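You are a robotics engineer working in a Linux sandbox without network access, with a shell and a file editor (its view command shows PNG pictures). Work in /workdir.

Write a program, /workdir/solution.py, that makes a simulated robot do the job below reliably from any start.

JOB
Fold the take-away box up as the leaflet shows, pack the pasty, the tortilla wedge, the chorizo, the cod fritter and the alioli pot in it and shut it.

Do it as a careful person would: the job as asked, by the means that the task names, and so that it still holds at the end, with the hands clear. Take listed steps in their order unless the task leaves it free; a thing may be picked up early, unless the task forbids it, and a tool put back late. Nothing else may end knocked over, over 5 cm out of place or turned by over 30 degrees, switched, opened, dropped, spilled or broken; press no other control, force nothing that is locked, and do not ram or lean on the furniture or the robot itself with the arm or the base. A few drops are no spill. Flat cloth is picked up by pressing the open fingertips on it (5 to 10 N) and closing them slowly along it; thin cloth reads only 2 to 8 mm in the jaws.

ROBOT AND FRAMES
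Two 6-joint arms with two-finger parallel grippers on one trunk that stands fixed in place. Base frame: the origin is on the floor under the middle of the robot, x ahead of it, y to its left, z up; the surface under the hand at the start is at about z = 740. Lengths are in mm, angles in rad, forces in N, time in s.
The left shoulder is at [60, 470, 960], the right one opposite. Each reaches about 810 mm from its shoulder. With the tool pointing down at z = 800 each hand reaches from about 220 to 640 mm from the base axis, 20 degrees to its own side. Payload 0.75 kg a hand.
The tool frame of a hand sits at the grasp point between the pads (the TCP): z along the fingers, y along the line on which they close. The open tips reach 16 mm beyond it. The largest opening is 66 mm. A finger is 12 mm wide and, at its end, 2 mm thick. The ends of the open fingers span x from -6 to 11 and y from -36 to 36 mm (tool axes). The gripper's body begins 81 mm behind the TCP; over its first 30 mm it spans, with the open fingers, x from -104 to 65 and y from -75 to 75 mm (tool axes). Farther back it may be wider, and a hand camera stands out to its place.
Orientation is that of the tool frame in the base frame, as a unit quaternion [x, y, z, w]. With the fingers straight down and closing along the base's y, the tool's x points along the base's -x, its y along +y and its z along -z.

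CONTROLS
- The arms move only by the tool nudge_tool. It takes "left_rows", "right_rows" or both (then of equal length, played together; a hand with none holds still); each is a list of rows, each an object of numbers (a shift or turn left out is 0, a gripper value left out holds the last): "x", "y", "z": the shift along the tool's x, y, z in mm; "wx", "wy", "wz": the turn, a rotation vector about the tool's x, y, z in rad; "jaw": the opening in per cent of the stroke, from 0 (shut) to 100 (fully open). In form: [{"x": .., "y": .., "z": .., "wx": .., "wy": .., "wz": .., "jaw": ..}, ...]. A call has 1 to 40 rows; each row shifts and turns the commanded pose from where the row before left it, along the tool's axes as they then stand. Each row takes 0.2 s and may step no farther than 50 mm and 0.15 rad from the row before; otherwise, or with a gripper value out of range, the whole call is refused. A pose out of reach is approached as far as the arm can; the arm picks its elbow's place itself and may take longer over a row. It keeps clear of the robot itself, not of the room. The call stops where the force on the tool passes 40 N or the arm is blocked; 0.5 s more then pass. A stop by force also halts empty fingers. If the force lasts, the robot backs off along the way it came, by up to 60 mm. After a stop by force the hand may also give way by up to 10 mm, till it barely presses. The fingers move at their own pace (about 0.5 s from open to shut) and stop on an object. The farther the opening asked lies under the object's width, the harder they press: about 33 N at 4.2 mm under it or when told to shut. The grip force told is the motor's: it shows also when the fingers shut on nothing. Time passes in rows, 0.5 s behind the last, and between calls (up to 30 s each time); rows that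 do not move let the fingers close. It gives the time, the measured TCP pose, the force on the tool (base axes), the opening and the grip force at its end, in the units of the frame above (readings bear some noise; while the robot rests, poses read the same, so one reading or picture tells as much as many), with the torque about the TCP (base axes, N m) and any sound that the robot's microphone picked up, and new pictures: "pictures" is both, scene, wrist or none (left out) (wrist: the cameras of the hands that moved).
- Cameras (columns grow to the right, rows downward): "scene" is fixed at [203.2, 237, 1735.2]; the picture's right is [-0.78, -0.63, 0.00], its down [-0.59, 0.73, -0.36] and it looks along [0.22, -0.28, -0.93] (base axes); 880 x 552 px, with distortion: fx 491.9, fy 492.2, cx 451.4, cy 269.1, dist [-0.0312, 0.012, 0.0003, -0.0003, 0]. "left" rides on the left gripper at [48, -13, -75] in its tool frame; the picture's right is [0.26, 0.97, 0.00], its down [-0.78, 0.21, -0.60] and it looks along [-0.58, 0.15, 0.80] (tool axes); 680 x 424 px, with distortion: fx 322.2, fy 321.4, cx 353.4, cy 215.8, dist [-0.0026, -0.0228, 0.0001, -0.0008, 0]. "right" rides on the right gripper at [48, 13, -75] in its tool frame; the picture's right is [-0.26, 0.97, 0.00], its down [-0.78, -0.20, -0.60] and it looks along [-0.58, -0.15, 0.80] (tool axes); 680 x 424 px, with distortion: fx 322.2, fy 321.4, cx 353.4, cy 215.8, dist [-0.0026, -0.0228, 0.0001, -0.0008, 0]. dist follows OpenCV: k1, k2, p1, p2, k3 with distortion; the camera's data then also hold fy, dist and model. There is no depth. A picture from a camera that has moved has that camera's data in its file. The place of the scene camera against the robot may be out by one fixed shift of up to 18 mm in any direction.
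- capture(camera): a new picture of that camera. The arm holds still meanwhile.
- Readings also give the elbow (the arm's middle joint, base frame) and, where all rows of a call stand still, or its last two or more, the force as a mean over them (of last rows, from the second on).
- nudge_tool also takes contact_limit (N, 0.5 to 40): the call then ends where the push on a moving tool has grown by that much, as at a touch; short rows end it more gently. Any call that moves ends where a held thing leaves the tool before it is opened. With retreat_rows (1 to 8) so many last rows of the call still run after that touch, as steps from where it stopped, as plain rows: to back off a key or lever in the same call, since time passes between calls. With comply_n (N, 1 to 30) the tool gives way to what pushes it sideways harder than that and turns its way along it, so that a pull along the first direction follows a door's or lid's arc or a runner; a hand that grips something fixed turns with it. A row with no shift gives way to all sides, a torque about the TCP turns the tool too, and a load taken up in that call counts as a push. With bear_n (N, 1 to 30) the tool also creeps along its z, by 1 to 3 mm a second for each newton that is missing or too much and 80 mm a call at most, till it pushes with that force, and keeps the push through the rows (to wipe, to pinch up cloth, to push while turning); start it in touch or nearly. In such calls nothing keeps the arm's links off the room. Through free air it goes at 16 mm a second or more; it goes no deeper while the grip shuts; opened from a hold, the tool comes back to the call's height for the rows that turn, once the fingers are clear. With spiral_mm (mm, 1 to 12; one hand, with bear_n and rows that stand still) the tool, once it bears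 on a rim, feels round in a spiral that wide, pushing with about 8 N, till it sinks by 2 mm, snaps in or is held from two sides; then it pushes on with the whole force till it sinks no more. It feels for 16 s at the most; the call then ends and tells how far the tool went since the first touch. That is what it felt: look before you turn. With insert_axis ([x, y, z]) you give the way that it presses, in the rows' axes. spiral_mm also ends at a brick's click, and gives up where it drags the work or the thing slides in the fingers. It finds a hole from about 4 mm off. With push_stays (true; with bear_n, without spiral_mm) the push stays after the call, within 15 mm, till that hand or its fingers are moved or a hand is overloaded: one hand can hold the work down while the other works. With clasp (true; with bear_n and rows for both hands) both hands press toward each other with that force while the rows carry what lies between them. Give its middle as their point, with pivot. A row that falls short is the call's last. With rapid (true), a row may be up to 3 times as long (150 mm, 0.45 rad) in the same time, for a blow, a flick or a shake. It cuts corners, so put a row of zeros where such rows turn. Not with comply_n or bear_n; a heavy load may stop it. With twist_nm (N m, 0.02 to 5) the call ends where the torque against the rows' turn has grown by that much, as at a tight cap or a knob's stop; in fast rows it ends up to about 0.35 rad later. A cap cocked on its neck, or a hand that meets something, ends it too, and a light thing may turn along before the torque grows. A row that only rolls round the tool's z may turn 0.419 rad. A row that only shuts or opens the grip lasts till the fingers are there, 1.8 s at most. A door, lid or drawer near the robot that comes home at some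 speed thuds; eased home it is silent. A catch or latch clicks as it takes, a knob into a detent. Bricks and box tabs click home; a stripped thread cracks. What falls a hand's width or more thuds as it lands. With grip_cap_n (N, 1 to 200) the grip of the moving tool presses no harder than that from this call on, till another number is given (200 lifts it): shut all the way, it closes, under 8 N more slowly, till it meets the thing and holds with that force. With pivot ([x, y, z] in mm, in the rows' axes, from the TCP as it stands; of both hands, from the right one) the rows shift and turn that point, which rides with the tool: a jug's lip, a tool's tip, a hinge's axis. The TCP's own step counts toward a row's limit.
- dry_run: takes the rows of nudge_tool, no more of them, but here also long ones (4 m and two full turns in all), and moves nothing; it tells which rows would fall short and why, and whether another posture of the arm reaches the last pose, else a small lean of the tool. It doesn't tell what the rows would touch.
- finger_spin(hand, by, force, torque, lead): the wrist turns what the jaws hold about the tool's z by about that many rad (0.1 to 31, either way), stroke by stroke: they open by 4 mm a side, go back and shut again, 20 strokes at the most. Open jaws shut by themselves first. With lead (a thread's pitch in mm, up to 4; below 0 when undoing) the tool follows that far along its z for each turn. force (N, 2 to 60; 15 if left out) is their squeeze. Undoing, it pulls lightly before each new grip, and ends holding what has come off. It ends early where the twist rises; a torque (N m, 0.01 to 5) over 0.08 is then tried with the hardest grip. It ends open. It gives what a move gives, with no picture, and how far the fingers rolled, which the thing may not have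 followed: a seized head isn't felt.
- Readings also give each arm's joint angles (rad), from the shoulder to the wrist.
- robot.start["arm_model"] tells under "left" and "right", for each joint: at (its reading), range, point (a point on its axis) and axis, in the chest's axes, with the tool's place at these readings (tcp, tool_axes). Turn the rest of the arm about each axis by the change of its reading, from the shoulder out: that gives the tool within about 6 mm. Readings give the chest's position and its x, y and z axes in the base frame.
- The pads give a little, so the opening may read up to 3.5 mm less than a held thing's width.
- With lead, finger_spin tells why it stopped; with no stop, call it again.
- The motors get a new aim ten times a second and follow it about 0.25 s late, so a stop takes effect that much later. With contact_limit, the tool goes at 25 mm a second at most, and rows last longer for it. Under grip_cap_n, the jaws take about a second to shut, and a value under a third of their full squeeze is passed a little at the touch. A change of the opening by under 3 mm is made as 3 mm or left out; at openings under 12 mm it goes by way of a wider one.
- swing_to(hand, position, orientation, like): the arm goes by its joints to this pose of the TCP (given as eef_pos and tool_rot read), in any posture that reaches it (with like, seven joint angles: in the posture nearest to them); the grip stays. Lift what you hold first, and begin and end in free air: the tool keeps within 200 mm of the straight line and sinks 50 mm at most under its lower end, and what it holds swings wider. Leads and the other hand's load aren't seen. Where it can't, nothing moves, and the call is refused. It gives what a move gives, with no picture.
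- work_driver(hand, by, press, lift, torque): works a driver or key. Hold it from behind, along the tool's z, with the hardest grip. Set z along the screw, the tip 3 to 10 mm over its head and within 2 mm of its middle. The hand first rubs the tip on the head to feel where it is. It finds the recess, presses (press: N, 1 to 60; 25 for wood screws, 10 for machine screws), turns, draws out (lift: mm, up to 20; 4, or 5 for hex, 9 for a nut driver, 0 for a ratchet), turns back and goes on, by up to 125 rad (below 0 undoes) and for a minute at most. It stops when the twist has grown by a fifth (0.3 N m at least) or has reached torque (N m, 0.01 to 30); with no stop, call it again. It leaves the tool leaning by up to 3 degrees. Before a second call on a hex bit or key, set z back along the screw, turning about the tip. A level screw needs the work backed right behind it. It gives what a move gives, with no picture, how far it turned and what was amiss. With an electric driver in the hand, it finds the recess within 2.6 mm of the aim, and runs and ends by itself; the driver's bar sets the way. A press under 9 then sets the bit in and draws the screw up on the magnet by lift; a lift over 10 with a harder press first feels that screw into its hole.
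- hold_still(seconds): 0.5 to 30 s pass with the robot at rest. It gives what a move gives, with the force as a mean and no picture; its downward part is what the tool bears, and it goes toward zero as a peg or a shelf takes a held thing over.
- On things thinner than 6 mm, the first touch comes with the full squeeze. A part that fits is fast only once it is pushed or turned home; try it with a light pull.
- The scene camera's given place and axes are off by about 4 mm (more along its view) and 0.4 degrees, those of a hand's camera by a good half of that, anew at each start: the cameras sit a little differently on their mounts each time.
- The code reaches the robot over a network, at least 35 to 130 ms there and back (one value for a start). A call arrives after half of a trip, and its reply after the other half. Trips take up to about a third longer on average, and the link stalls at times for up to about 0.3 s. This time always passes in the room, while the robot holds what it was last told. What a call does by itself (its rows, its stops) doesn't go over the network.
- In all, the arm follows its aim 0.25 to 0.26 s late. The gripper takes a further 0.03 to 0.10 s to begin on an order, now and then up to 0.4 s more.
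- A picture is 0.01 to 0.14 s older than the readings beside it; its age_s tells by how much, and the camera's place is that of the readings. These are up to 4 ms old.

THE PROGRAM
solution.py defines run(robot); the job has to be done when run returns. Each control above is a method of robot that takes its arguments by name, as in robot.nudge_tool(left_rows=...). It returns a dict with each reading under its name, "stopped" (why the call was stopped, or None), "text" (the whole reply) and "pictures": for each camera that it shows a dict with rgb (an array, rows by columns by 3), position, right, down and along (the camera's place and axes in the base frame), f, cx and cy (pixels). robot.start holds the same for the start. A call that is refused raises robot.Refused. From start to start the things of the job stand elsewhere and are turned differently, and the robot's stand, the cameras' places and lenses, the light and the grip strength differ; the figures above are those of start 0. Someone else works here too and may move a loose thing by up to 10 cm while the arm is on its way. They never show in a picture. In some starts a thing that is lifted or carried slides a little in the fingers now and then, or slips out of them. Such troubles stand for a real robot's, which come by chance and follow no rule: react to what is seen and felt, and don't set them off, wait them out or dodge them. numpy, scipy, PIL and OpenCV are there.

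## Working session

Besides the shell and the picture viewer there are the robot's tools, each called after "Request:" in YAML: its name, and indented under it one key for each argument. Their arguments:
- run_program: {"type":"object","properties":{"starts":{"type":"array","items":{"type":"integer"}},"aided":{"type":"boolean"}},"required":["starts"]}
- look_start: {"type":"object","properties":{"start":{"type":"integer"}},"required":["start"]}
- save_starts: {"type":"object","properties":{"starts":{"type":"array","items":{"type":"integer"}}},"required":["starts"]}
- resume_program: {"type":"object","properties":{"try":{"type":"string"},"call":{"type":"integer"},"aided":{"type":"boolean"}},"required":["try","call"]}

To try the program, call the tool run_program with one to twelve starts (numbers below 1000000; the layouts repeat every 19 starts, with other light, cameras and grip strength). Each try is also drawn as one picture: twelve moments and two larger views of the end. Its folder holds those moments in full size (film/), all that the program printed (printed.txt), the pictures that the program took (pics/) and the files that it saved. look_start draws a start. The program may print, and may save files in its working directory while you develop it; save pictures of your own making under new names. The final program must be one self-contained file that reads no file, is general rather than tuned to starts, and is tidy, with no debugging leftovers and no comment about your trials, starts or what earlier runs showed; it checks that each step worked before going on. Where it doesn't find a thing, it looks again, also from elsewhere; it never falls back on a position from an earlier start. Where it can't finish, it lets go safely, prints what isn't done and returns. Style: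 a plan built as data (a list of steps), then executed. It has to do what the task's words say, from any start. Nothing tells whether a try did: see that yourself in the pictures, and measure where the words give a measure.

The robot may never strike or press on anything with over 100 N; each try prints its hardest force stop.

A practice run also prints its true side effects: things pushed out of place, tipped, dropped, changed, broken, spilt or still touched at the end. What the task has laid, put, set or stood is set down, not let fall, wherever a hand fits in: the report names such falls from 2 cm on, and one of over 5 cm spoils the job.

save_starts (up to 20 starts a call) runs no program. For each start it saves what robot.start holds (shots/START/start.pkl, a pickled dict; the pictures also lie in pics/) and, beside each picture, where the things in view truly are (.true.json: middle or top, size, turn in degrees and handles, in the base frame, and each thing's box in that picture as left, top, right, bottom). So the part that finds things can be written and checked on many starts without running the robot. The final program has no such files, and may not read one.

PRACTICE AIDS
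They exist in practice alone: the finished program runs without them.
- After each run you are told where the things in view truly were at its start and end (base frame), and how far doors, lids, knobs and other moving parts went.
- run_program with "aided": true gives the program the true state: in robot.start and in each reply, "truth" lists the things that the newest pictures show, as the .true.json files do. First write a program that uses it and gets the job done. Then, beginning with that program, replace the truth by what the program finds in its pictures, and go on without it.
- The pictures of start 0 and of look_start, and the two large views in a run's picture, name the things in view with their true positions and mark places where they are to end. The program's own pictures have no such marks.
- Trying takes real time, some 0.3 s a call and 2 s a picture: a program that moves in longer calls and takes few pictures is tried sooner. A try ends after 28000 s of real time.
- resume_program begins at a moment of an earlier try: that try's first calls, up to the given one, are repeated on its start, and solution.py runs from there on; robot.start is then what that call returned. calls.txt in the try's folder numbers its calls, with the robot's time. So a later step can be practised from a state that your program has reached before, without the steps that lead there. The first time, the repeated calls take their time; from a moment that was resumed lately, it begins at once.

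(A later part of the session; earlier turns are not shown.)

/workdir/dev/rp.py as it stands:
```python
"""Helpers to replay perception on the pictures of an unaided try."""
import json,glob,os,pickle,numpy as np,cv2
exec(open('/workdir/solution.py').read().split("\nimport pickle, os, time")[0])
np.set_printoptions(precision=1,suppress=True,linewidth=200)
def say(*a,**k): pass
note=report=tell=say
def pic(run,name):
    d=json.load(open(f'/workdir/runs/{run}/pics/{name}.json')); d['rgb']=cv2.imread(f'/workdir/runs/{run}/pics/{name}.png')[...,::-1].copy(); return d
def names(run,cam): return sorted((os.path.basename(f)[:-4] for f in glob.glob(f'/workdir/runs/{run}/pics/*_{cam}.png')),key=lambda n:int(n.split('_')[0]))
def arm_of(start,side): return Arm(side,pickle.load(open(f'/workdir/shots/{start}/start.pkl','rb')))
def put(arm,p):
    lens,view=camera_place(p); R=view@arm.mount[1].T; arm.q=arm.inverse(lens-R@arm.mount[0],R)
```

View /workdir/m_gone130.png

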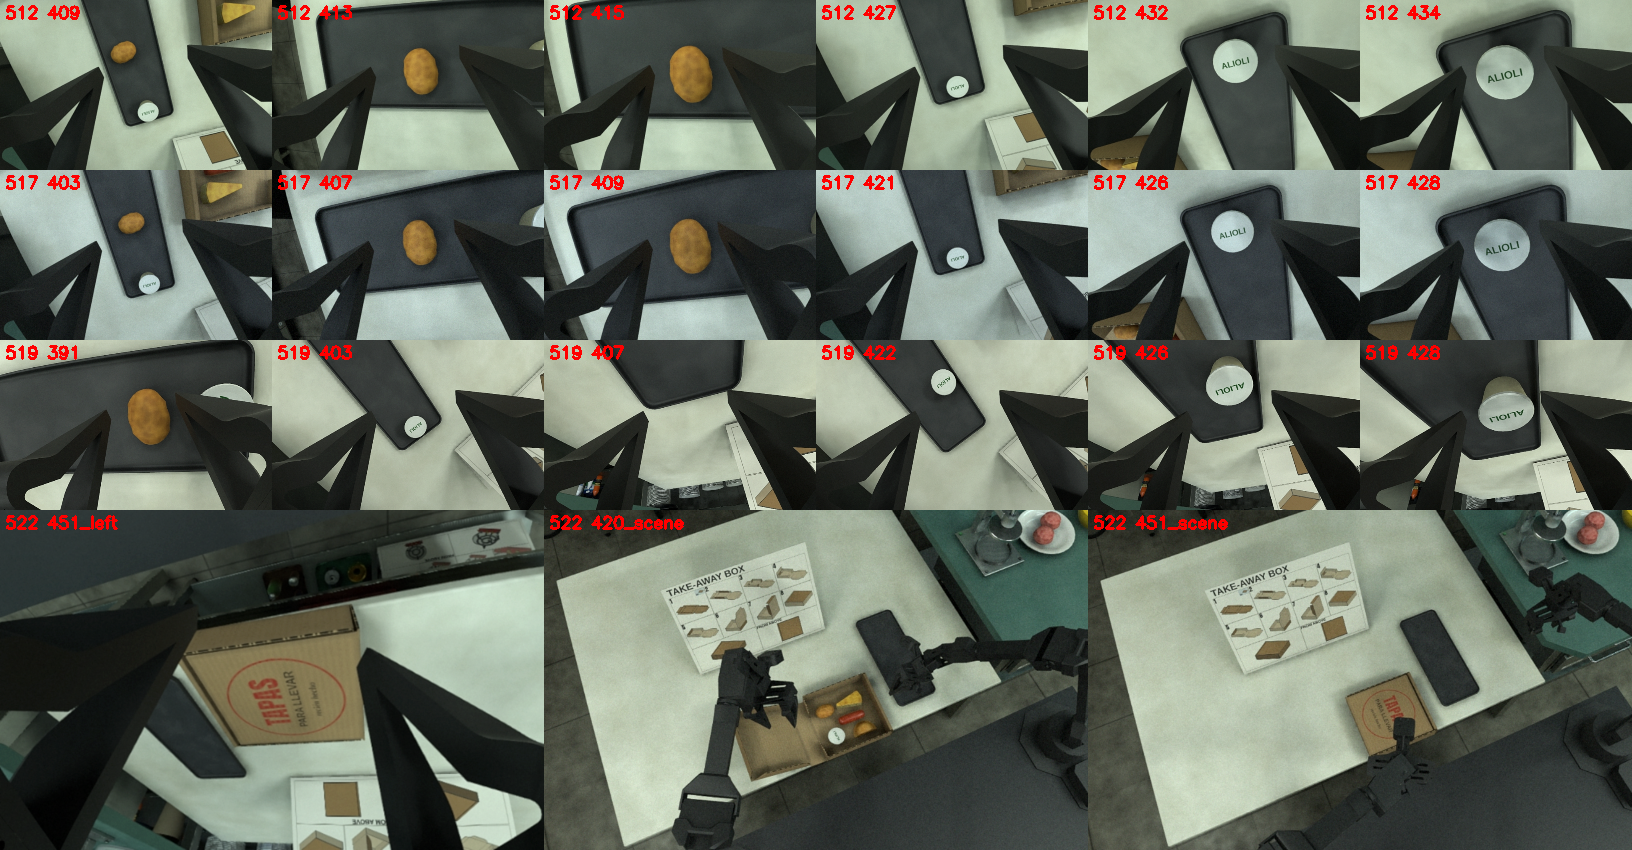

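Request:
run_program:
  starts: [524,525,526,527,528,529,530]
  aided: false

```text
start 524: the program ran to its end; ended at 1157 s after 426 calls; force stops 0; side effects: none; picture: runs/131_start524/film.png
truly, at the start (base frame, mm): take-away box middle [477.0, 214.0, 741.0], turned 169.0 degrees; pasty middle [328.0, -305.0, 754.0], turned -86.0 degrees; take-away box inside top [476.0, 212.0, 743.0], turned 169.0 degrees; tortilla wedge middle [390.0, -305.0, 757.0], turned -90.0 degrees; chorizo middle [452.0, -305.0, 756.0], turned -96.0 degrees; cod fritter middle [510.0, -305.0, 758.0], turned -82.0 degrees; alioli pot middle [572.0, -305.0, 759.0], turned -90.0 degrees; take-away box right lid wing middle [320.0, -10.0, 741.0], turned to 0.0 degrees (shut 90.0, open 0.0); take-away box right back ear middle [334.0, 114.0, 741.0], turned to 0.0 degrees (shut 90.0, open 0.0); take-away box lid middle [429.0, -28.0, 741.0], turned to 0.0 degrees (shut 90.0, open 0.0); take-away box back wall middle [452.0, 90.0, 741.0], turned to -0.0 degrees (shut 90.0, open 0.0); take-away box lid flap middle [407.0, -142.0, 741.0], turned to 0.0 degrees (shut 90.0, open 0.0); black order tray middle [450.0, -305.0, 746.0], turned -90.0 degrees; take-away box right side middle [358.0, 237.0, 741.0], turned to 0.0 degrees (shut 90.0, open 0.0); take-away box left lid wing middle [537.0, -52.0, 741.0], turned to 0.0 degrees (shut 90.0, open 0.0); take-away box left back ear middle [571.0, 68.0, 741.0], turned to 0.0 degrees (shut 90.0, open 0.0)
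truly, at the end (base frame, mm): take-away box middle [376.0, 20.0, 741.0], turned -2.0 degrees; take-away box inside top [376.0, 22.0, 743.0], turned -2.0 degrees; take-away box left lid wing middle [286.0, 27.0, 769.0], turned to 95.3 degrees (shut 90.0, open 0.0); take-away box left side middle [279.0, 23.0, 766.0], turned to 89.5 degrees (shut 90.0, open 0.0); take-away box lid middle [376.0, 27.0, 788.0], turned to 93.5 degrees (shut 90.0, open 0.0); take-away box back wall middle [380.0, 123.0, 766.0], turned to 87.5 degrees (shut 90.0, open 0.0); black order tray middle [448.0, -305.0, 746.0], turned -90.0 degrees; take-away box wall top middle [373.0, -78.0, 790.0], turned to 82.9 degrees (shut 90.0, open 0.0); take-away box lid flap middle [373.0, -70.0, 767.0], turned to 86.2 degrees (shut 90.0, open 0.0); take-away box inner wall middle [373.0, -75.0, 767.0], turned to 96.1 degrees (shut 90.0, open 0.0); take-away box front wall middle [373.0, -82.0, 766.0], turned to 89.4 degrees (shut 90.0, open 0.0); take-away box right side middle [473.0, 17.0, 766.0], turned to 89.5 degrees (shut 90.0, open 0.0)
truly, parts that move: take-away box right lid wing turns from 90 (shut) to 0 (open) degrees: 0 at the start, 0 to 159.9 on the way, 94.4 at the end; take-away box right back ear turns from 90 (shut) to 0 (open) degrees: 0 at the start, -8.2 to 149.2 on the way, 89.4 at the end; take-away box lid turns from 90 (shut) to 0 (open) degrees: 0 at the start, 0 to 93.5 on the way, 93.5 at the end; take-away box back wall turns from 90 (shut) to 0 (open) degrees: -0 at the start, -0.7 to 90.5 on the way, 87.5 at the end; take-away box lid flap turns from 90 (shut) to 0 (open) degrees: 0 at the start, -8.8 to 134.6 on the way, 86.2 at the end; take-away box right side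 turns from 90 (shut) to 0 (open) degrees: 0 at the start, 0 to 139.8 on the way, 89.5 at the end; take-away box left lid wing turns from 90 (shut) to 0 (open) degrees: 0 at the start, 0 to 161.5 on the way, 95.3 at the end; take-away box left back ear turns from 90 (shut) to 0 (open) degrees: 0 at the start, -1 to 143.8 on the way, 89.4 at the end
The box is folded, packed and shut.

start 525: the program ran to its end; ended at 1146 s after 423 calls; force stops 0; side effects: none; picture: runs/131_start525/film.png
truly, at the start (base frame, mm): take-away box middle [494.0, 290.0, 741.0], turned 179.0 degrees; pasty middle [328.0, -255.0, 754.0], turned -86.0 degrees; take-away box inside top [494.0, 288.0, 743.0], turned 179.0 degrees; tortilla wedge middle [390.0, -255.0, 757.0], turned -90.0 degrees; chorizo middle [452.0, -255.0, 756.0], turned -96.0 degrees; cod fritter middle [510.0, -255.0, 758.0], turned -82.0 degrees; alioli pot middle [572.0, -255.0, 759.0], turned -90.0 degrees; take-away box right lid wing middle [379.0, 42.0, 741.0], turned to 0.0 degrees (shut 90.0, open 0.0); take-away box right back ear middle [371.0, 167.0, 741.0], turned to 0.0 degrees (shut 90.0, open 0.0); black order tray middle [450.0, -255.0, 746.0], turned -90.0 degrees; take-away box lid flap middle [488.0, -72.0, 741.0], turned to 0.0 degrees (shut 90.0, open 0.0); take-away box lid middle [490.0, 44.0, 741.0], turned to 0.0 degrees (shut 90.0, open 0.0); take-away box right side middle [373.0, 292.0, 741.0], turned to 0.0 degrees (shut 90.0, open 0.0); take-away box back wall middle [492.0, 164.0, 741.0], turned to -0.0 degrees (shut 90.0, open 0.0)
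truly, at the end (base frame, mm): take-away box middle [373.0, 20.0, 741.0], turned -1.0 degrees; take-away box inside top [373.0, 22.0, 743.0], turned -1.0 degrees; take-away box left lid wing middle [282.0, 26.0, 768.0], turned to 95.3 degrees (shut 90.0, open 0.0); take-away box left side middle [276.0, 22.0, 766.0], turned to 89.5 degrees (shut 90.0, open 0.0); take-away box lid middle [373.0, 27.0, 787.0], turned to 93.6 degrees (shut 90.0, open 0.0); take-away box back wall middle [375.0, 122.0, 766.0], turned to 87.7 degrees (shut 90.0, open 0.0); take-away box wall top middle [370.0, -79.0, 790.0], turned to 84.2 degrees (shut 90.0, open 0.0); black order tray middle [450.0, -255.0, 746.0], turned -90.0 degrees; take-away box lid flap middle [371.0, -70.0, 765.0], turned to 86.2 degrees (shut 90.0, open 0.0); take-away box inner wall middle [370.0, -75.0, 767.0], turned to 94.9 degrees (shut 90.0, open 0.0); take-away box front wall middle [370.0, -82.0, 766.0], turned to 89.4 degrees (shut 90.0, open 0.0); take-away box right lid wing middle [465.0, 22.0, 768.0], turned to 89.6 degrees (shut 90.0, open 0.0); take-away box right side middle [469.0, 18.0, 766.0], turned to 89.5 degrees (shut 90.0, open 0.0)
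truly, parts that move: take-away box right lid wing turns from 90 (shut) to 0 (open) degrees: 0 at the start, 0 to 155.3 on the way, 89.6 at the end; take-away box right back ear turns from 90 (shut) to 0 (open) degrees: 0 at the start, -7.1 to 147.9 on the way, 89.4 at the end; take-away box lid flap turns from 90 (shut) to 0 (open) degrees: 0 at the start, -9.5 to 136.4 on the way, 86.2 at the end; take-away box lid turns from 90 (shut) to 0 (open) degrees: 0 at the start, 0 to 93.6 on the way, 93.6 at the end; take-away box right side turns from 90 (shut) to 0 (open) degrees: 0 at the start, 0 to 139.3 on the way, 89.5 at the end; take-away box back wall turns from 90 (shut) to 0 (open) degrees: -0 at the start, -0.1 to 90.5 on the way, 87.7 at the end; take-away box front wall turns from 90 (shut) to 0 (open) degrees: -0 at the start, -0.1 to 91.1 on the way, 89.4 at the end; take-away box wall top turns from 90 (shut) to 0 (open) degrees: -0 at the start, -0 to 128.3 on the way, 84.2 at the end
The box is folded, packed and shut.

start 526: the program ran to its end; ended at 1393 s after 555 calls; force stops 0; side effects: none; picture: runs/131_start526/film.png
truly, at the start (base frame, mm): take-away box middle [492.0, 364.0, 741.0], turned -175.0 degrees; pasty middle [328.0, -155.0, 754.0], turned -86.0 degrees; take-away box inside top [492.0, 362.0, 743.0], turned -175.0 degrees; tortilla wedge middle [390.0, -155.0, 757.0], turned -90.0 degrees; chorizo middle [452.0, -155.0, 756.0], turned -96.0 degrees; cod fritter middle [510.0, -155.0, 758.0], turned -82.0 degrees; alioli pot middle [572.0, -155.0, 759.0], turned -90.0 degrees; take-away box right lid wing middle [402.0, 106.0, 741.0], turned to 0.0 degrees (shut 90.0, open 0.0); take-away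 box right back ear middle [382.0, 229.0, 741.0], turned to 0.0 degrees (shut 90.0, open 0.0); take-away box lid middle [512.0, 118.0, 741.0], turned to 0.0 degrees (shut 90.0, open 0.0); take-away box back wall middle [502.0, 238.0, 741.0], turned to -0.0 degrees (shut 90.0, open 0.0); black order tray middle [450.0, -155.0, 746.0], turned -90.0 degrees; take-away box right side middle [372.0, 354.0, 741.0], turned to 0.0 degrees (shut 90.0, open 0.0); take-away box lid flap middle [522.0, 3.0, 741.0], turned to 0.0 degrees (shut 90.0, open 0.0); take-away box left lid wing middle [623.0, 124.0, 741.0], turned to 0.0 degrees (shut 90.0, open 0.0); take-away box left back ear middle [622.0, 249.0, 741.0], turned to 0.0 degrees (shut 90.0, open 0.0)
truly, at the end (base frame, mm): take-away box inside top [377.0, 31.0, 743.0], turned -2.0 degrees; take-away box back wall middle [381.0, 132.0, 766.0], turned to 87.5 degrees (shut 90.0, open 0.0); take-away box wall top middle [374.0, -69.0, 790.0], turned to 81.5 degrees (shut 90.0, open 0.0); take-away box lid middle [378.0, 37.0, 787.0], turned to 94.2 degrees (shut 90.0, open 0.0); take-away box front wall middle [374.0, -72.0, 766.0], turned to 89.5 degrees (shut 90.0, open 0.0); take-away box inner wall middle [374.0, -65.0, 767.0], turned to 97.5 degrees (shut 90.0, open 0.0); black order tray middle [443.0, -156.0, 746.0], turned -90.0 degrees; take-away box right lid wing middle [470.0, 31.0, 768.0], turned to 89.5 degrees (shut 90.0, open 0.0); take-away box left lid wing middle [286.0, 37.0, 768.0], turned to 90.8 degrees (shut 90.0, open 0.0); take-away box right side middle [474.0, 26.0, 766.0], turned to 89.5 degrees (shut 90.0, open 0.0); take-away box left side middle [281.0, 33.0, 766.0], turned to 89.5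 degrees (shut 90.0, open 0.0); box leaflet middle [777.0, 134.0, 873.0], turned -100.0 degrees
truly, parts that move: take-away box right lid wing turns from 90 (shut) to 0 (open) degrees: 0 at the start, 0 to 156.1 on the way, 89.5 at the end; take-away box right back ear turns from 90 (shut) to 0 (open) degrees: 0 at the start, -7 to 155.1 on the way, 89.4 at the end; take-away box lid turns from 90 (shut) to 0 (open) degrees: 0 at the start, 0 to 94.2 on the way, 94.2 at the end; take-away box back wall turns from 90 (shut) to 0 (open) degrees: -0 at the start, -0.4 to 90.5 on the way, 87.5 at the end; take-away box right side turns from 90 (shut) to 0 (open) degrees: 0 at the start, 0 to 139.2 on the way, 89.5 at the end; take-away box lid flap turns from 90 (shut) to 0 (open) degrees: 0 at the start, -9.4 to 123.1 on the way, 85.5 at the end; take-away box left lid wing turns from 90 (shut) to 0 (open) degrees: 0 at the start, -0.5 to 158.8 on the way, 90.8 at the end; take-away box left back ear turns from 90 (shut) to 0 (open) degrees: 0 at the start, -6.3 to 144 on the way, 89.4 at the end
Trying to shut the box: the flap stands at 0 degrees.
Trying to shut the box: the right hand can't reach [384. -15. 928.].
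Trying to shut the box: the right hand can't reach [384. -16. 928.].
Trying to shut the box: the right hand can't reach [384. -16. 928.].
Trying to shut the box: the right hand can't reach [384. -16. 928.].
Trying to shut the box: the right hand can't reach [384. -16. 928.].
Gave up, as the right hand can't reach [384. -16. 928.]. Not done: shut the box.

start 527: the program ran to its end; ended at 1201 s after 449 calls; force stops 0; side effects: none; picture: runs/131_start527/film.png
truly, at the start (base frame, mm): take-away box middle [438.0, 315.0, 741.0], turned 177.0 degrees; pasty middle [278.0, -205.0, 754.0], turned -86.0 degrees; take-away box inside top [438.0, 313.0, 743.0], turned 177.0 degrees; tortilla wedge middle [340.0, -205.0, 757.0], turned -90.0 degrees; chorizo middle [402.0, -205.0, 756.0], turned -96.0 degrees; cod fritter middle [460.0, -205.0, 758.0], turned -82.0 degrees; alioli pot middle [522.0, -205.0, 759.0], turned -90.0 degrees; take-away box right lid wing middle [313.0, 72.0, 741.0], turned to 0.0 degrees (shut 90.0, open 0.0); black order tray middle [400.0, -205.0, 746.0], turned -90.0 degrees; take-away box right back ear middle [311.0, 196.0, 741.0], turned to 0.0 degrees (shut 90.0, open 0.0); take-away box lid middle [424.0, 69.0, 741.0], turned to 0.0 degrees (shut 90.0, open 0.0); take-away box lid flap middle [418.0, -47.0, 741.0], turned to 0.0 degrees (shut 90.0, open 0.0); take-away box back wall middle [431.0, 189.0, 741.0], turned to -0.0 degrees (shut 90.0, open 0.0); take-away box left lid wing middle [535.0, 59.0, 741.0], turned to 0.0 degrees (shut 90.0, open 0.0); take-away box right side middle [317.0, 321.0, 741.0], turned to 0.0 degrees (shut 90.0, open 0.0); take-away box left back ear middle [551.0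, 183.0, 741.0], turned to 0.0 degrees (shut 90.0, open 0.0)
truly, at the end (base frame, mm): take-away box inside top [367.0, 21.0, 743.0], turned -1.0 degrees; take-away box left side middle [271.0, 21.0, 766.0], turned to 89.6 degrees (shut 90.0, open 0.0); take-away box left lid wing middle [277.0, 26.0, 767.0], turned to 95.5 degrees (shut 90.0, open 0.0); take-away box lid middle [368.0, 26.0, 786.0], turned to 94.4 degrees (shut 90.0, open 0.0); take-away box back wall middle [370.0, 122.0, 766.0], turned to 87.5 degrees (shut 90.0, open 0.0); burger press plunger middle [560.0, -620.0, 1042.0], slid to -0.0 (shut 0.0, open 85.0); take-away box wall top middle [365.0, -79.0, 790.0], turned to 80.9 degrees (shut 90.0, open 0.0); take-away box inner wall middle [365.0, -75.0, 767.0], turned to 98.2 degrees (shut 90.0, open 0.0); take-away box front wall middle [365.0, -82.0, 766.0], turned to 89.5 degrees (shut 90.0, open 0.0); black order tray middle [406.0, -204.0, 746.0], turned -90.0 degrees; take-away box right side middle [464.0, 17.0, 766.0], turned to 89.6 degrees (shut 90.0, open 0.0); mince ball middle [535.0, -789.0, 893.0], turned -90.0 degrees; side plate middle [555.0, -815.0, 874.0], turned -90.0 degrees; fork drawer middle [370.0, -803.0, 736.0], slid to 0.0 (shut 0.0, open 352.0)
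truly, parts that move: take-away box right lid wing turns from 90 (shut) to 0 (open) degrees: 0 at the start, 0 to 161.7 on the way, 95.2 at the end; take-away box right back ear turns from 90 (shut) to 0 (open) degrees: 0 at the start, -8.1 to 147.2 on the way, 89.4 at the end; take-away box lid turns from 90 (shut) to 0 (open) degrees: 0 at the start, 0 to 94.4 on the way, 94.4 at the end; take-away box lid flap turns from 90 (shut) to 0 (open) degrees: 0 at the start, -9.7 to 136.6 on the way, 85.3 at the end; take-away box back wall turns from 90 (shut) to 0 (open) degrees: -0 at the start, -0.4 to 90.5 on the way, 87.5 at the end; take-away box left lid wing turns from 90 (shut) to 0 (open) degrees: 0 at the start, 0 to 161.8 on the way, 95.5 at the end; take-away box right side turns from 90 (shut) to 0 (open) degrees: 0 at the start, 0 to 139.7 on the way, 89.6 at the end; take-away box left back ear turns from 90 (shut) to 0 (open) degrees: 0 at the start, -1 to 145.9 on the way, 89.4 at the end
Trying to pack the chorizo: the chorizo is no longer under the hand.
The box is folded, packed and shut.

start 528: the program ran to its end; ended at 1167 s after 413 calls; force stops 0; side effects: none; picture: runs/131_start528/film.png
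truly, at the start (base frame, mm): take-away box middle [536.0, 232.0, 741.0], turned 171.0 degrees; pasty middle [378.0, -305.0, 754.0], turned -86.0 degrees; take-away box inside top [536.0, 230.0, 743.0], turned 171.0 degrees; tortilla wedge middle [440.0, -305.0, 757.0], turned -90.0 degrees; chorizo middle [502.0, -305.0, 756.0], turned -96.0 degrees; cod fritter middle [560.0, -305.0, 758.0], turned -82.0 degrees; alioli pot middle [622.0, -305.0, 759.0], turned -90.0 degrees; take-away box right lid wing middle [389.0, 1.0, 741.0], turned to 0.0 degrees (shut 90.0, open 0.0); take-away box right back ear middle [398.0, 126.0, 741.0], turned to 0.0 degrees (shut 90.0, open 0.0); take-away box lid middle [499.0, -12.0, 741.0], turned to 0.0 degrees (shut 90.0, open 0.0); take-away box back wall middle [517.0, 107.0, 741.0], turned to -0.0 degrees (shut 90.0, open 0.0); take-away box lid flap middle [482.0, -127.0, 741.0], turned to 0.0 degrees (shut 90.0, open 0.0); take-away box right side middle [417.0, 249.0, 741.0], turned to 0.0 degrees (shut 90.0, open 0.0); take-away box left lid wing middle [608.0, -32.0, 741.0], turned to 0.0 degrees (shut 90.0, open 0.0); black order tray middle [500.0, -305.0, 746.0], turned -90.0 degrees; take-away box left back ear middle [636.0, 90.0, 741.0], turned to 0.0 degrees (shut 90.0, open 0.0)
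truly, at the end (base frame, mm): take-away box middle [380.0, 24.0, 741.0], turned -1.0 degrees; take-away box lid middle [380.0, 31.0, 790.0], turned to 92.2 degrees (shut 90.0, open 0.0); take-away box left lid wing middle [288.0, 30.0, 771.0], turned to 90.7 degrees (shut 90.0, open 0.0); take-away box left side middle [283.0, 26.0, 766.0], turned to 89.5 degrees (shut 90.0, open 0.0); take-away box back wall middle [382.0, 127.0, 766.0], turned to 87.3 degrees (shut 90.0, open 0.0); black order tray middle [505.0, -304.0, 746.0], turned -90.0 degrees; take-away box wall top middle [378.0, -74.0, 790.0], turned to 80.7 degrees (shut 90.0, open 0.0); take-away box left front ear middle [311.0, -73.0, 766.0], turned to 89.6 degrees (shut 90.0, open 0.0); take-away box lid flap middle [378.0, -66.0, 771.0], turned to 87.3 degrees (shut 90.0, open 0.0); take-away box right lid wing middle [472.0, 27.0, 771.0], turned to 89.3 degrees (shut 90.0, open 0.0); take-away box inner wall middle [378.0, -70.0, 767.0], turned to 98.4 degrees (shut 90.0, open 0.0); take-away box right side middle [477.0, 23.0, 766.0], turned to 89.5 degrees (shut 90.0, open 0.0); take-away box front wall middle [378.0, -77.0, 766.0], turned to 89.5 degrees (shut 90.0, open 0.0)
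truly, parts that move: take-away box right lid wing turns from 90 (shut) to 0 (open) degrees: 0 at the start, 0 to 158.2 on the way, 89.3 at the end; take-away box right back ear turns from 90 (shut) to 0 (open) degrees: 0 at the start, -7.9 to 155 on the way, 89.4 at the end; take-away box lid turns from 90 (shut) to 0 (open) degrees: 0 at the start, 0 to 92.2 on the way, 92.2 at the end; take-away box back wall turns from 90 (shut) to 0 (open) degrees: -0 at the start, -0.7 to 90.5 on the way, 87.3 at the end; take-away box lid flap turns from 90 (shut) to 0 (open) degrees: 0 at the start, -9.3 to 137.2 on the way, 87.3 at the end; take-away box right side turns from 90 (shut) to 0 (open) degrees: 0 at the start, 0 to 139.7 on the way, 89.5 at the end; take-away box left lid wing turns from 90 (shut) to 0 (open) degrees: 0 at the start, 0 to 158.4 on the way, 90.7 at the end; take-away box left back ear turns from 90 (shut) to 0 (open) degrees: 0 at the start, -1 to 145.2 on the way, 89.4 at the end
The box is folded, packed and shut.

start 529: the program ran to its end; ended at 1177 s after 423 calls; force stops 0; side effects: none; picture: runs/131_start529/film.png
truly, at the start (base frame, mm): take-away box middle [420.0, 213.0, 741.0], turned 169.0 degrees; pasty middle [278.0, -305.0, 754.0], turned -86.0 degrees; take-away box inside top [419.0, 212.0, 743.0], turned 169.0 degrees; tortilla wedge middle [340.0, -305.0, 757.0], turned -90.0 degrees; chorizo middle [402.0, -305.0, 756.0], turned -96.0 degrees; cod fritter middle [460.0, -305.0, 758.0], turned -82.0 degrees; alioli pot middle [522.0, -305.0, 759.0], turned -90.0 degrees; take-away box back wall middle [396.0, 90.0, 741.0], turned to -0.0 degrees (shut 90.0, open 0.0); take-away box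 right back ear middle [278.0, 113.0, 741.0], turned to 0.0 degrees (shut 90.0, open 0.0); take-away box lid middle [374.0, -29.0, 741.0], turned to 0.0 degrees (shut 90.0, open 0.0); take-away box right lid wing middle [265.0, -11.0, 741.0], turned to 0.0 degrees (shut 90.0, open 0.0); take-away box right side middle [301.0, 236.0, 741.0], turned to 0.0 degrees (shut 90.0, open 0.0); take-away box left back ear middle [515.0, 68.0, 741.0], turned to 0.0 degrees (shut 90.0, open 0.0); black order tray middle [400.0, -305.0, 746.0], turned -90.0 degrees; take-away box left lid wing middle [483.0, -52.0, 741.0], turned to 0.0 degrees (shut 90.0, open 0.0); take-away box left side middle [538.0, 191.0, 741.0], turned to 0.0 degrees (shut 90.0, open 0.0)
truly, at the end (base frame, mm): take-away box left lid wing middle [284.0, 27.0, 771.0], turned to 92.0 degrees (shut 90.0, open 0.0); take-away box left side middle [279.0, 23.0, 766.0], turned to 89.5 degrees (shut 90.0, open 0.0); take-away box lid middle [376.0, 27.0, 790.0], turned to 92.6 degrees (shut 90.0, open 0.0); take-away box back wall middle [379.0, 123.0, 766.0], turned to 87.4 degrees (shut 90.0, open 0.0); black order tray middle [400.0, -305.0, 746.0], turned -90.0 degrees; take-away box wall top middle [373.0, -78.0, 790.0], turned to 83.1 degrees (shut 90.0, open 0.0); take-away box lid flap middle [373.0, -70.0, 770.0], turned to 87.0 degrees (shut 90.0, open 0.0); take-away box inner wall middle [373.0, -75.0, 767.0], turned to 96.0 degrees (shut 90.0, open 0.0); take-away box front wall middle [372.0, -82.0, 766.0], turned to 89.4 degrees (shut 90.0, open 0.0); take-away box right side middle [472.0, 17.0, 766.0], turned to 89.5 degrees (shut 90.0, open 0.0)
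truly, parts that move: take-away box back wall turns from 90 (shut) to 0 (open) degrees: -0 at the start, -0.2 to 90.5 on the way, 87.4 at the end; take-away box right back ear turns from 90 (shut) to 0 (open) degrees: 0 at the start, -8.8 to 150.8 on the way, 89.4 at the end; take-away box lid turns from 90 (shut) to 0 (open) degrees: 0 at the start, 0 to 92.6 on the way, 92.6 at the end; take-away box right lid wing turns from 90 (shut) to 0 (open) degrees: 0 at the start, 0 to 156.7 on the way, 92.5 at the end; take-away box right side turns from 90 (shut) to 0 (open) degrees: 0 at the start, 0 to 140.1 on the way, 89.5 at the end; take-away box left back ear turns from 90 (shut) to 0 (open) degrees: 0 at the start, -0.9 to 147 on the way, 89.4 at the end; take-away box left lid wing turns from 90 (shut) to 0 (open) degrees: 0 at the start, 0 to 160.6 on the way, 92 at the end; take-away box left side turns from 90 (shut) to 0 (open) degrees: 0 at the start, 0 to 140.1 on the way, 89.5 at the end
The box is folded, packed and shut.

start 530: the program ran to its end; ended at 1273 s after 473 calls; force stops 0; side effects: none; picture: runs/131_start530/film.png
truly, at the start (base frame, mm): take-away box middle [506.0, 209.0, 741.0], turned -179.0 degrees; pasty middle [328.0, -305.0, 754.0], turned -86.0 degrees; take-away box inside top [506.0, 208.0, 743.0], turned -179.0 degrees; tortilla wedge middle [390.0, -305.0, 757.0], turned -90.0 degrees; chorizo middle [452.0, -305.0, 756.0], turned -96.0 degrees; cod fritter middle [510.0, -305.0, 758.0], turned -82.0 degrees; alioli pot middle [572.0, -305.0, 759.0], turned -90.0 degrees; black order tray middle [450.0, -305.0, 746.0], turned -90.0 degrees; take-away box lid flap middle [511.0, -153.0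, 741.0], turned to 0.0 degrees (shut 90.0, open 0.0); take-away box right back ear middle [387.0, 83.0, 741.0], turned to 0.0 degrees (shut 90.0, open 0.0); take-away box right lid wing middle [399.0, -41.0, 741.0], turned to 0.0 degrees (shut 90.0, open 0.0); take-away box lid middle [509.0, -37.0, 741.0], turned to 0.0 degrees (shut 90.0, open 0.0); take-away box right side middle [386.0, 208.0, 741.0], turned to 0.0 degrees (shut 90.0, open 0.0); take-away box back wall middle [508.0, 84.0, 741.0], turned to -0.0 degrees (shut 90.0, open 0.0); take-away box left lid wing middle [620.0, -39.0, 741.0], turned to 0.0 degrees (shut 90.0, open 0.0)
truly, at the end (base frame, mm): take-away box middle [379.0, 22.0, 741.0], turned -2.0 degrees; take-away box inside top [379.0, 23.0, 743.0], turned -2.0 degrees; take-away box left lid wing middle [289.0, 29.0, 769.0], turned to 96.2 degrees (shut 90.0, open 0.0); take-away box left side middle [282.0, 25.0, 766.0], turned to 89.5 degrees (shut 90.0, open 0.0); take-away box lid middle [379.0, 29.0, 788.0], turned to 93.4 degrees (shut 90.0, open 0.0); take-away box back wall middle [383.0, 124.0, 766.0], turned to 87.5 degrees (shut 90.0, open 0.0); black order tray middle [450.0, -305.0, 746.0], turned -90.0 degrees; take-away box wall top middle [376.0, -77.0, 790.0], turned to 80.7 degrees (shut 90.0, open 0.0); take-away box inner wall middle [376.0, -73.0, 767.0], turned to 98.4 degrees (shut 90.0, open 0.0); take-away box right lid wing middle [471.0, 22.0, 769.0], turned to 90.0 degrees (shut 90.0, open 0.0); take-away box right side middle [476.0, 18.0, 766.0], turned to 89.5 degrees (shut 90.0, open 0.0)
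truly, parts that move: take-away box lid flap turns from 90 (shut) to 0 (open) degrees: 0 at the start, -9.5 to 135.2 on the way, 86.4 at the end; take-away box right back ear turns from 90 (shut) to 0 (open) degrees: 0 at the start, -7 to 146.9 on the way, 89.4 at the end; take-away box right lid wing turns from 90 (shut) to 0 (open) degrees: 0 at the start, 0 to 156 on the way, 90 at the end; take-away box lid turns from 90 (shut) to 0 (open) degrees: 0 at the start, 0 to 93.4 on the way, 93.4 at the end; take-away box right side turns from 90 (shut) to 0 (open) degrees: 0 at the start, 0 to 139.3 on the way, 89.5 at the end; take-away box back wall turns from 90 (shut) to 0 (open) degrees: -0 at the start, -1.3 to 90.5 on the way, 87.5 at the end; take-away box left lid wing turns from 90 (shut) to 0 (open) degrees: 0 at the start, 0 to 162.4 on the way, 96.2 at the end; take-away box front wall turns from 90 (shut) to 0 (open) degrees: -0 at the start, -0.1 to 91.3 on the way, 89.5 at the end
Trying to roll the front wall over the ears: the liner is wedged in the jaws.
Trying to pack the chorizo: stopped in row 16 (right hand): the held thing left the tool; the commanded pose is now the measured one.
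The box is folded, packed and shut.
```

```bash
cd /workdir; ls runs/131_start526/pics/*.png | tail -32 | xargs -n1 basename | tr '\n' ' '; ls runs/131_start526/film; sed -n '/^class Bench/,/^def /p' solution.py | grep -n "def " ; cat dev/cal.py | head -40; cat dev/w2.py | head -40
```

```text
383_scene.png 384_right.png 386_right.png 392_left.png 392_scene.png 396_right.png 398_right.png 401_left.png 401_scene.png 402_right.png 404_right.png 410_left.png 410_scene.png 414_right.png 416_scene.png 447_left.png 447_scene.png 461_left.png 461_scene.png 463_scene.png 487_left.png 487_scene.png 489_scene.png 513_left.png 513_scene.png 515_scene.png 539_left.png 539_scene.png 541_scene.png 565_left.png 565_scene.png 567_scene.png 00_0s.png
01_115s.png
02_303s.png
03_480s.png
04_607s.png
05_750s.png
06_917s.png
07_990s.png
08_1058s.png
09_1154s.png
10_1301s.png
11_1393s.png
4:    def __init__(self, robot):
15:    def views(self, arm, pictures="wrist"):
21:    def viewpoints(self, arm, target, distance, bearing, slope, room=40):
29:    def watch(self, arm, target, distance, bearing, slope):
39:    def look(self, *changed):
56:    def overview(self):
59:    def approach(self, arm, pose):
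64:    def check_stayed(self, views):
69:    def press(self, arm, pose, force):
75:    def lift_off(self, arm):
80:def table_edge(view):
"""Replays the calibration of an unaided try from its pictures (cached)."""
exec(open('/workdir/dev/rp.py').read().replace("open('/workdir/solution.py').read().split(\"\\nimport pickle, os, time\")[0]","''.join(open(f'/workdir/dev/{n}.py').read() for n in 'arm ctl box see bench fold lid pack close plan'.split())"))
def short(n): return n
def calibration(run):
    start=int(run.split('start')[1]); f=f'/tmp/cal_{run}.pkl'
    arms={s:arm_of(start,s) for s in ('left','right')}
    if not os.path.exists(f):
        sc=names(run,'scene'); white={'scene':table_colour(pic(run,sc[0]))}; place=camera_place(pic(run,sc[0]))
        L=names(run,'left')[1:13]; num=lambda n:int(n.split('_')[0])
        p=pic(run,[n for n in sc if num(n)<num(L[0])][-1]); v=View(p,place,white['scene'])
        box=fit_box([v],search([v],Box(vec(470,250,TABLE),np.eye(3)),220),{})
        for side,ns in (('left',L),('right',names(run,'right')[1:11])):
            arm=arms[side]; blank=box; sights=[]
            for n in ns:
                p=pic(run,n); white.setdefault(side,table_colour(p)); put(arm,p)
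                view,edges=fit_camera(View(p,arm.camera(),white[side]),box,12,0.04); a,b=agreement(view,box)
                if a>40 and b<.1*a:
                    sights.append((arm.q,view,edges)); arm.errors,box,mis=fit_arm(arm,sights,blank,1 if side=='left' else .01)
            if side=='left':
                p=pic(run,[n for n in sc if num(n)>num(L[-1])][0]); place=fit_camera(View(p,place,white['scene']),box,12,0.007)[0].place
        pickle.dump(({s:a.errors for s,a in arms.items()},white,place),open(f,'wb'))
    errors,white,place=pickle.load(open(f,'rb'))
    for s in arms: arms[s].errors=errors[s]
    def view(n):
        cam=n.split('_')[1]; p=pic(run,n)
        if cam=='scene': return View(p,place,white[cam])
        put(arms[cam],p); return View(p,arms[cam].camera(),white[cam])
    return view
RUNS=sorted(os.path.basename(r) for k in ('100','114','115') for r in glob.glob(f'/workdir/runs/{k}_start*'))
if __name__=='__main__' and len(__import__('sys').argv)>1 and __import__('sys').argv[1] in '01':
    for r in RUNS[int(__import__('sys').argv[1])::2]: calibration(r)
import sys
exec(open('cal.py').read().split("if __name__")[0])
num=lambda n:int(n.split('_')[0])
OPENF={'near side':89,'far side':89,'far back ear':88,'near back ear':88,'far front ear':90,'near front ear':90,'front':89.5,'rim':81,'liner':98,'back':14,'lid':21,'near wing':91,'far wing':91,'flap':77}
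def before(run,view):
    f=f'/tmp/pre_{run}.pkl'
    if not os.path.exists(f):
        last=num(names(run,'right')[-1]); n=[n for n in names(run,'left') if num(n)<last][-1]; vs=[view(n),view(n.replace('left','scene'))]
        box=Box(vec(376,25,TABLE),rz(np.pi),OPENF); box=fit_box(vs,search(vs,box,40),{k:(7 if k in('back','lid','flap') else 2) for k in OPENF}); box=fit_box(vs,box,dict.fromkeys(OPENF,2))
        pickle.dump((box.p,box.R,box.folds),open(f,'wb'))
    return Box(*pickle.load(open(f,'rb')))
def finals(run):
    last=num(names(run,'right')[-1]); return [n for n in names(run,'left') if num(n)>last]
if __name__=='__main__':
  for run in RUNS[int(sys.argv[1])::2]:
    if run=='115_start417': continue
    view=calibration(run); pre=before(run,view); n=finals(run)[0]; views=[view(n),view(n.replace('left','scene'))]
    b0=pre.folded({'back':89,'lid':92,'flap':87}); changed=('back','lid','flap')
    spreads={**dict.fromkeys(b0.folds,2),**dict.fromkeys(changed,10)}; box=fit_box(views,b0,spreads); out=['%.0f/%.0f/%.0f'%tuple(box.folds[k] for k in changed)]
    for panel in changed:
        s=scan_fold(views,box,panel); box=fit_box(views,s,spreads); out.append('%s%.0f/%.0f/%.0f'%('*' if s is not box and s.folds[panel]%8==0 else '',*(box.folds[k] for k in changed)))
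    print(run[4:],n[:3],pre.p[:2],box.p[:2]-pre.p[:2],*out,np.sum([agreement(v,box) for v in views],0),'z %.0f'%(box.place((0,-342,0),'lid')[2]-TABLE),flush=True)
```

View /workdir/runs/131_start526/film.png

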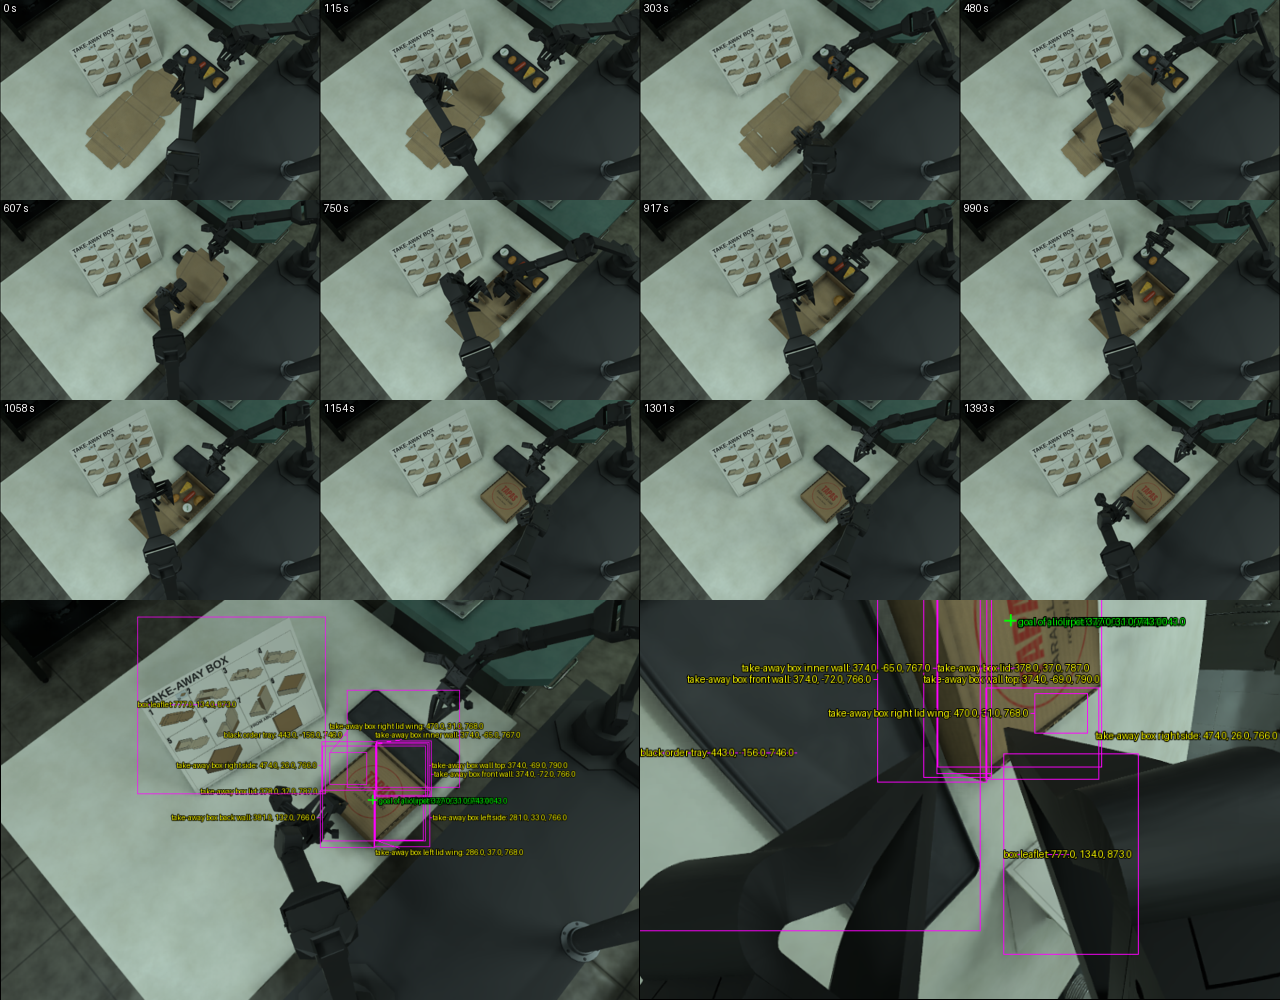

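Request:
save_starts:
  starts: [526]

```text
shots/526: start.pkl, pics/000_scene.true.json, pics/000_right.true.json, pics/000_left.true.json
```

```bash
cd /workdir && sed -n '/^def strongest_step/,/^def search/p' solution.py | head -150; sed -n '/^def scan_fold/,/^# ---/p' solution.py | head -40; sed -n '/    def look(self/,/    def approach/p' solution.py
```

```text
def strongest_step(score, pixels, normals, reach):
    """For profiles taken every half pixel along the normals: which have a peak, and at which pixel."""
    offsets = np.arange(-reach, reach + 0.1, 0.5)
    k = np.clip((score * (1 - 0.6 * np.abs(offsets) / reach)).argmax(1), 1, len(offsets) - 2)
    before, peak, after = (score[np.arange(len(k)), k + d] for d in (-1, 0, 1))
    fine = np.clip(0.5 * (before - after) / np.minimum(before - 2 * peak + after, -1e-6), -1, 1)
    return np.minimum(before, after) > 0, pixels + normals * (offsets[k] + fine / 2)[:, None]


def profiles(image, pixels, normals, reach, shift):
    return sample(image, pixels[:, None] + normals[:, None] * (np.arange(-reach, reach + 0.1, 0.5) + shift)[:, None])


def find_edges(view, box, reach):
    """The steps from card to table that lie within reach of the box's outline, in pixels."""
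    which, pixels, normals = outline(view, box)

    def along(image, shift):
        return profiles(image, pixels, normals, reach, shift)

    blue = view.colour[..., 2]
    step = along(blue, 0.7) - along(blue, -0.7) + along(view.tint, -1) - along(view.tint, 1)
    good, pixels = strongest_step(step * (along(view.kind, -3.5) > 0.5) * (along(view.kind, 3) < -0.5), pixels, normals, reach)
    return Edges(which[good], pixels[good], normals[good])


def settle(residuals, x, spread, scale):
    """Robust least squares for values that are thought to lie within their spread of zero."""
    for _ in range(4):
        r = residuals(x)
        slopes = np.transpose([residuals(x + d) - r for d in np.diag(spread) / 1000]) * 1000
        weights = 0.25 / (scale ** 2 + r ** 2)
        normal = slopes.T @ (slopes * weights[:, None]) + np.eye(len(x))
        x = x - spread * np.linalg.solve(normal, slopes.T @ (weights * r) + x / spread)
    return x


def align(state, spread, reaches):
    """Fits the values for which state gives the box and the views of it, from coarse to fine."""
    x = np.zeros(len(spread))
    for reach in reaches:
        box, views = state(x)
        found = [find_edges(view, box, reach) for view in views]

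        def residuals(values):
            box, views = state(values)
            return np.concatenate([edges.misfit(view, box) for edges, view in zip(found, views)])

        x = settle(residuals, x, spread, reach / 6)
    return x, found


def agreement(view, box):
    """How many points of the outline the picture bears out, and how many it belies."""
    _, pixels, normals = outline(view, box)
    inside, outside = sample(view.kind, pixels - 4 * normals), sample(view.kind, pixels + 4 * normals)
    return np.sum((inside > 0.5) & (outside < -0.5)), np.sum((inside < -0.5) | (outside > 0.5))


def search(views, box, reach):
def scan_fold(views, box, panel):
    """The box with this crease at the angle that the views bear out best, or as it is if they bear that out as well."""

    def cost(shape):
        return sum(mismatch(view, shape) for view in views)

    best = min((box.folded({panel: angle}) for angle in range(0, 110, 8)), key=cost)
    return best if cost(best) < cost(box) - 200 else box


class Bench(Rig):
    """The robot with all that it has found out about the table and the box."""

    def __init__(self, robot):
        super().__init__(robot)
        self.scene = camera_place(robot.start["pictures"]["scene"])
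        self.white = {"scene": table_colour(robot.start["pictures"]["scene"])}  # how each camera shows the table
        self.vantage = 330, 90, 90  # distance, bearing and slope from which the left hand looks at the box
        self.box = None
        self.edge = None  # x of the table's near edge
        self.way_down = []  # the poses by which the right hand can set down what it holds
        self.served, self.foods = {}, {}  # where each food was first seen, and where last
        self.grasps = Counter()  # how often each has been taken

    def views(self, arm, pictures="wrist"):
        taken = self.call("nudge_tool", **{arm.side + "_rows": [{}]}, pictures=pictures)["pictures"]
        self.white.setdefault(arm.side, table_colour(taken[arm.side]))  # a hand's first look is at the blank on the table
        places = {arm.side: arm.camera(), "scene": self.scene}
        return [View(taken[camera], place, self.white[camera]) for camera, place in places.items() if camera in taken]

    def viewpoints(self, arm, target, distance, bearing, slope, room=40):
        """The poses, with room around them, in which the hand's camera looks at the target from this side."""
        lens, view = arm.lens()
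        along = -rz(rad(bearing)) @ vec(np.cos(rad(slope)), 0, np.sin(rad(slope)))
        poses = [Pose(target - distance * along, axes(along, rz(rad(roll)) @ EX) @ view.T, lens, OPEN) for roll in range(5, 360, 20)]
        measure = self.clearance(arm, OPEN, self.box)
        return [pose for pose in poses if self.ease(arm, [pose]) > 0.7 and measure([arm.posture(pose)])[0] > room]

    def watch(self, arm, target, distance, bearing, slope):
        """Takes the hand's camera there, or as near as may be, with the picture's length along the table."""
    def look(self, *changed):
        """Measures the box anew; changed names the creases that may lie anywhere."""
        middle = (2 * self.box.p + self.box.place((0, -246, 0), "lid")) / 3
        for vantage in (self.vantage, (380, 135, 65), (400, 70, 55)):
            self.watch(self.left, middle, *vantage)
            views = self.views(self.left, "both")
            for lost in (False, True):
                spreads = {**dict.fromkeys(self.box.folds, 7 if lost else 2), **dict.fromkeys(changed, 10)}
                box = fit_box(views, search(views, self.box, 140) if lost else self.box, spreads)
                for panel in changed:
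                    box = fit_box(views, scan_fold(views, box, panel), spreads)
                borne, belied = np.sum([agreement(view, box) for view in views], 0)
                if borne > 80 and belied < 0.12 * borne:
                    self.box = box
                    return box
        raise Trouble("the box can't be made out")

    def overview(self):
        return View(self.robot.capture(camera="scene")["pictures"]["scene"], self.scene, self.white["scene"])

    def approach(self, arm, pose):
```

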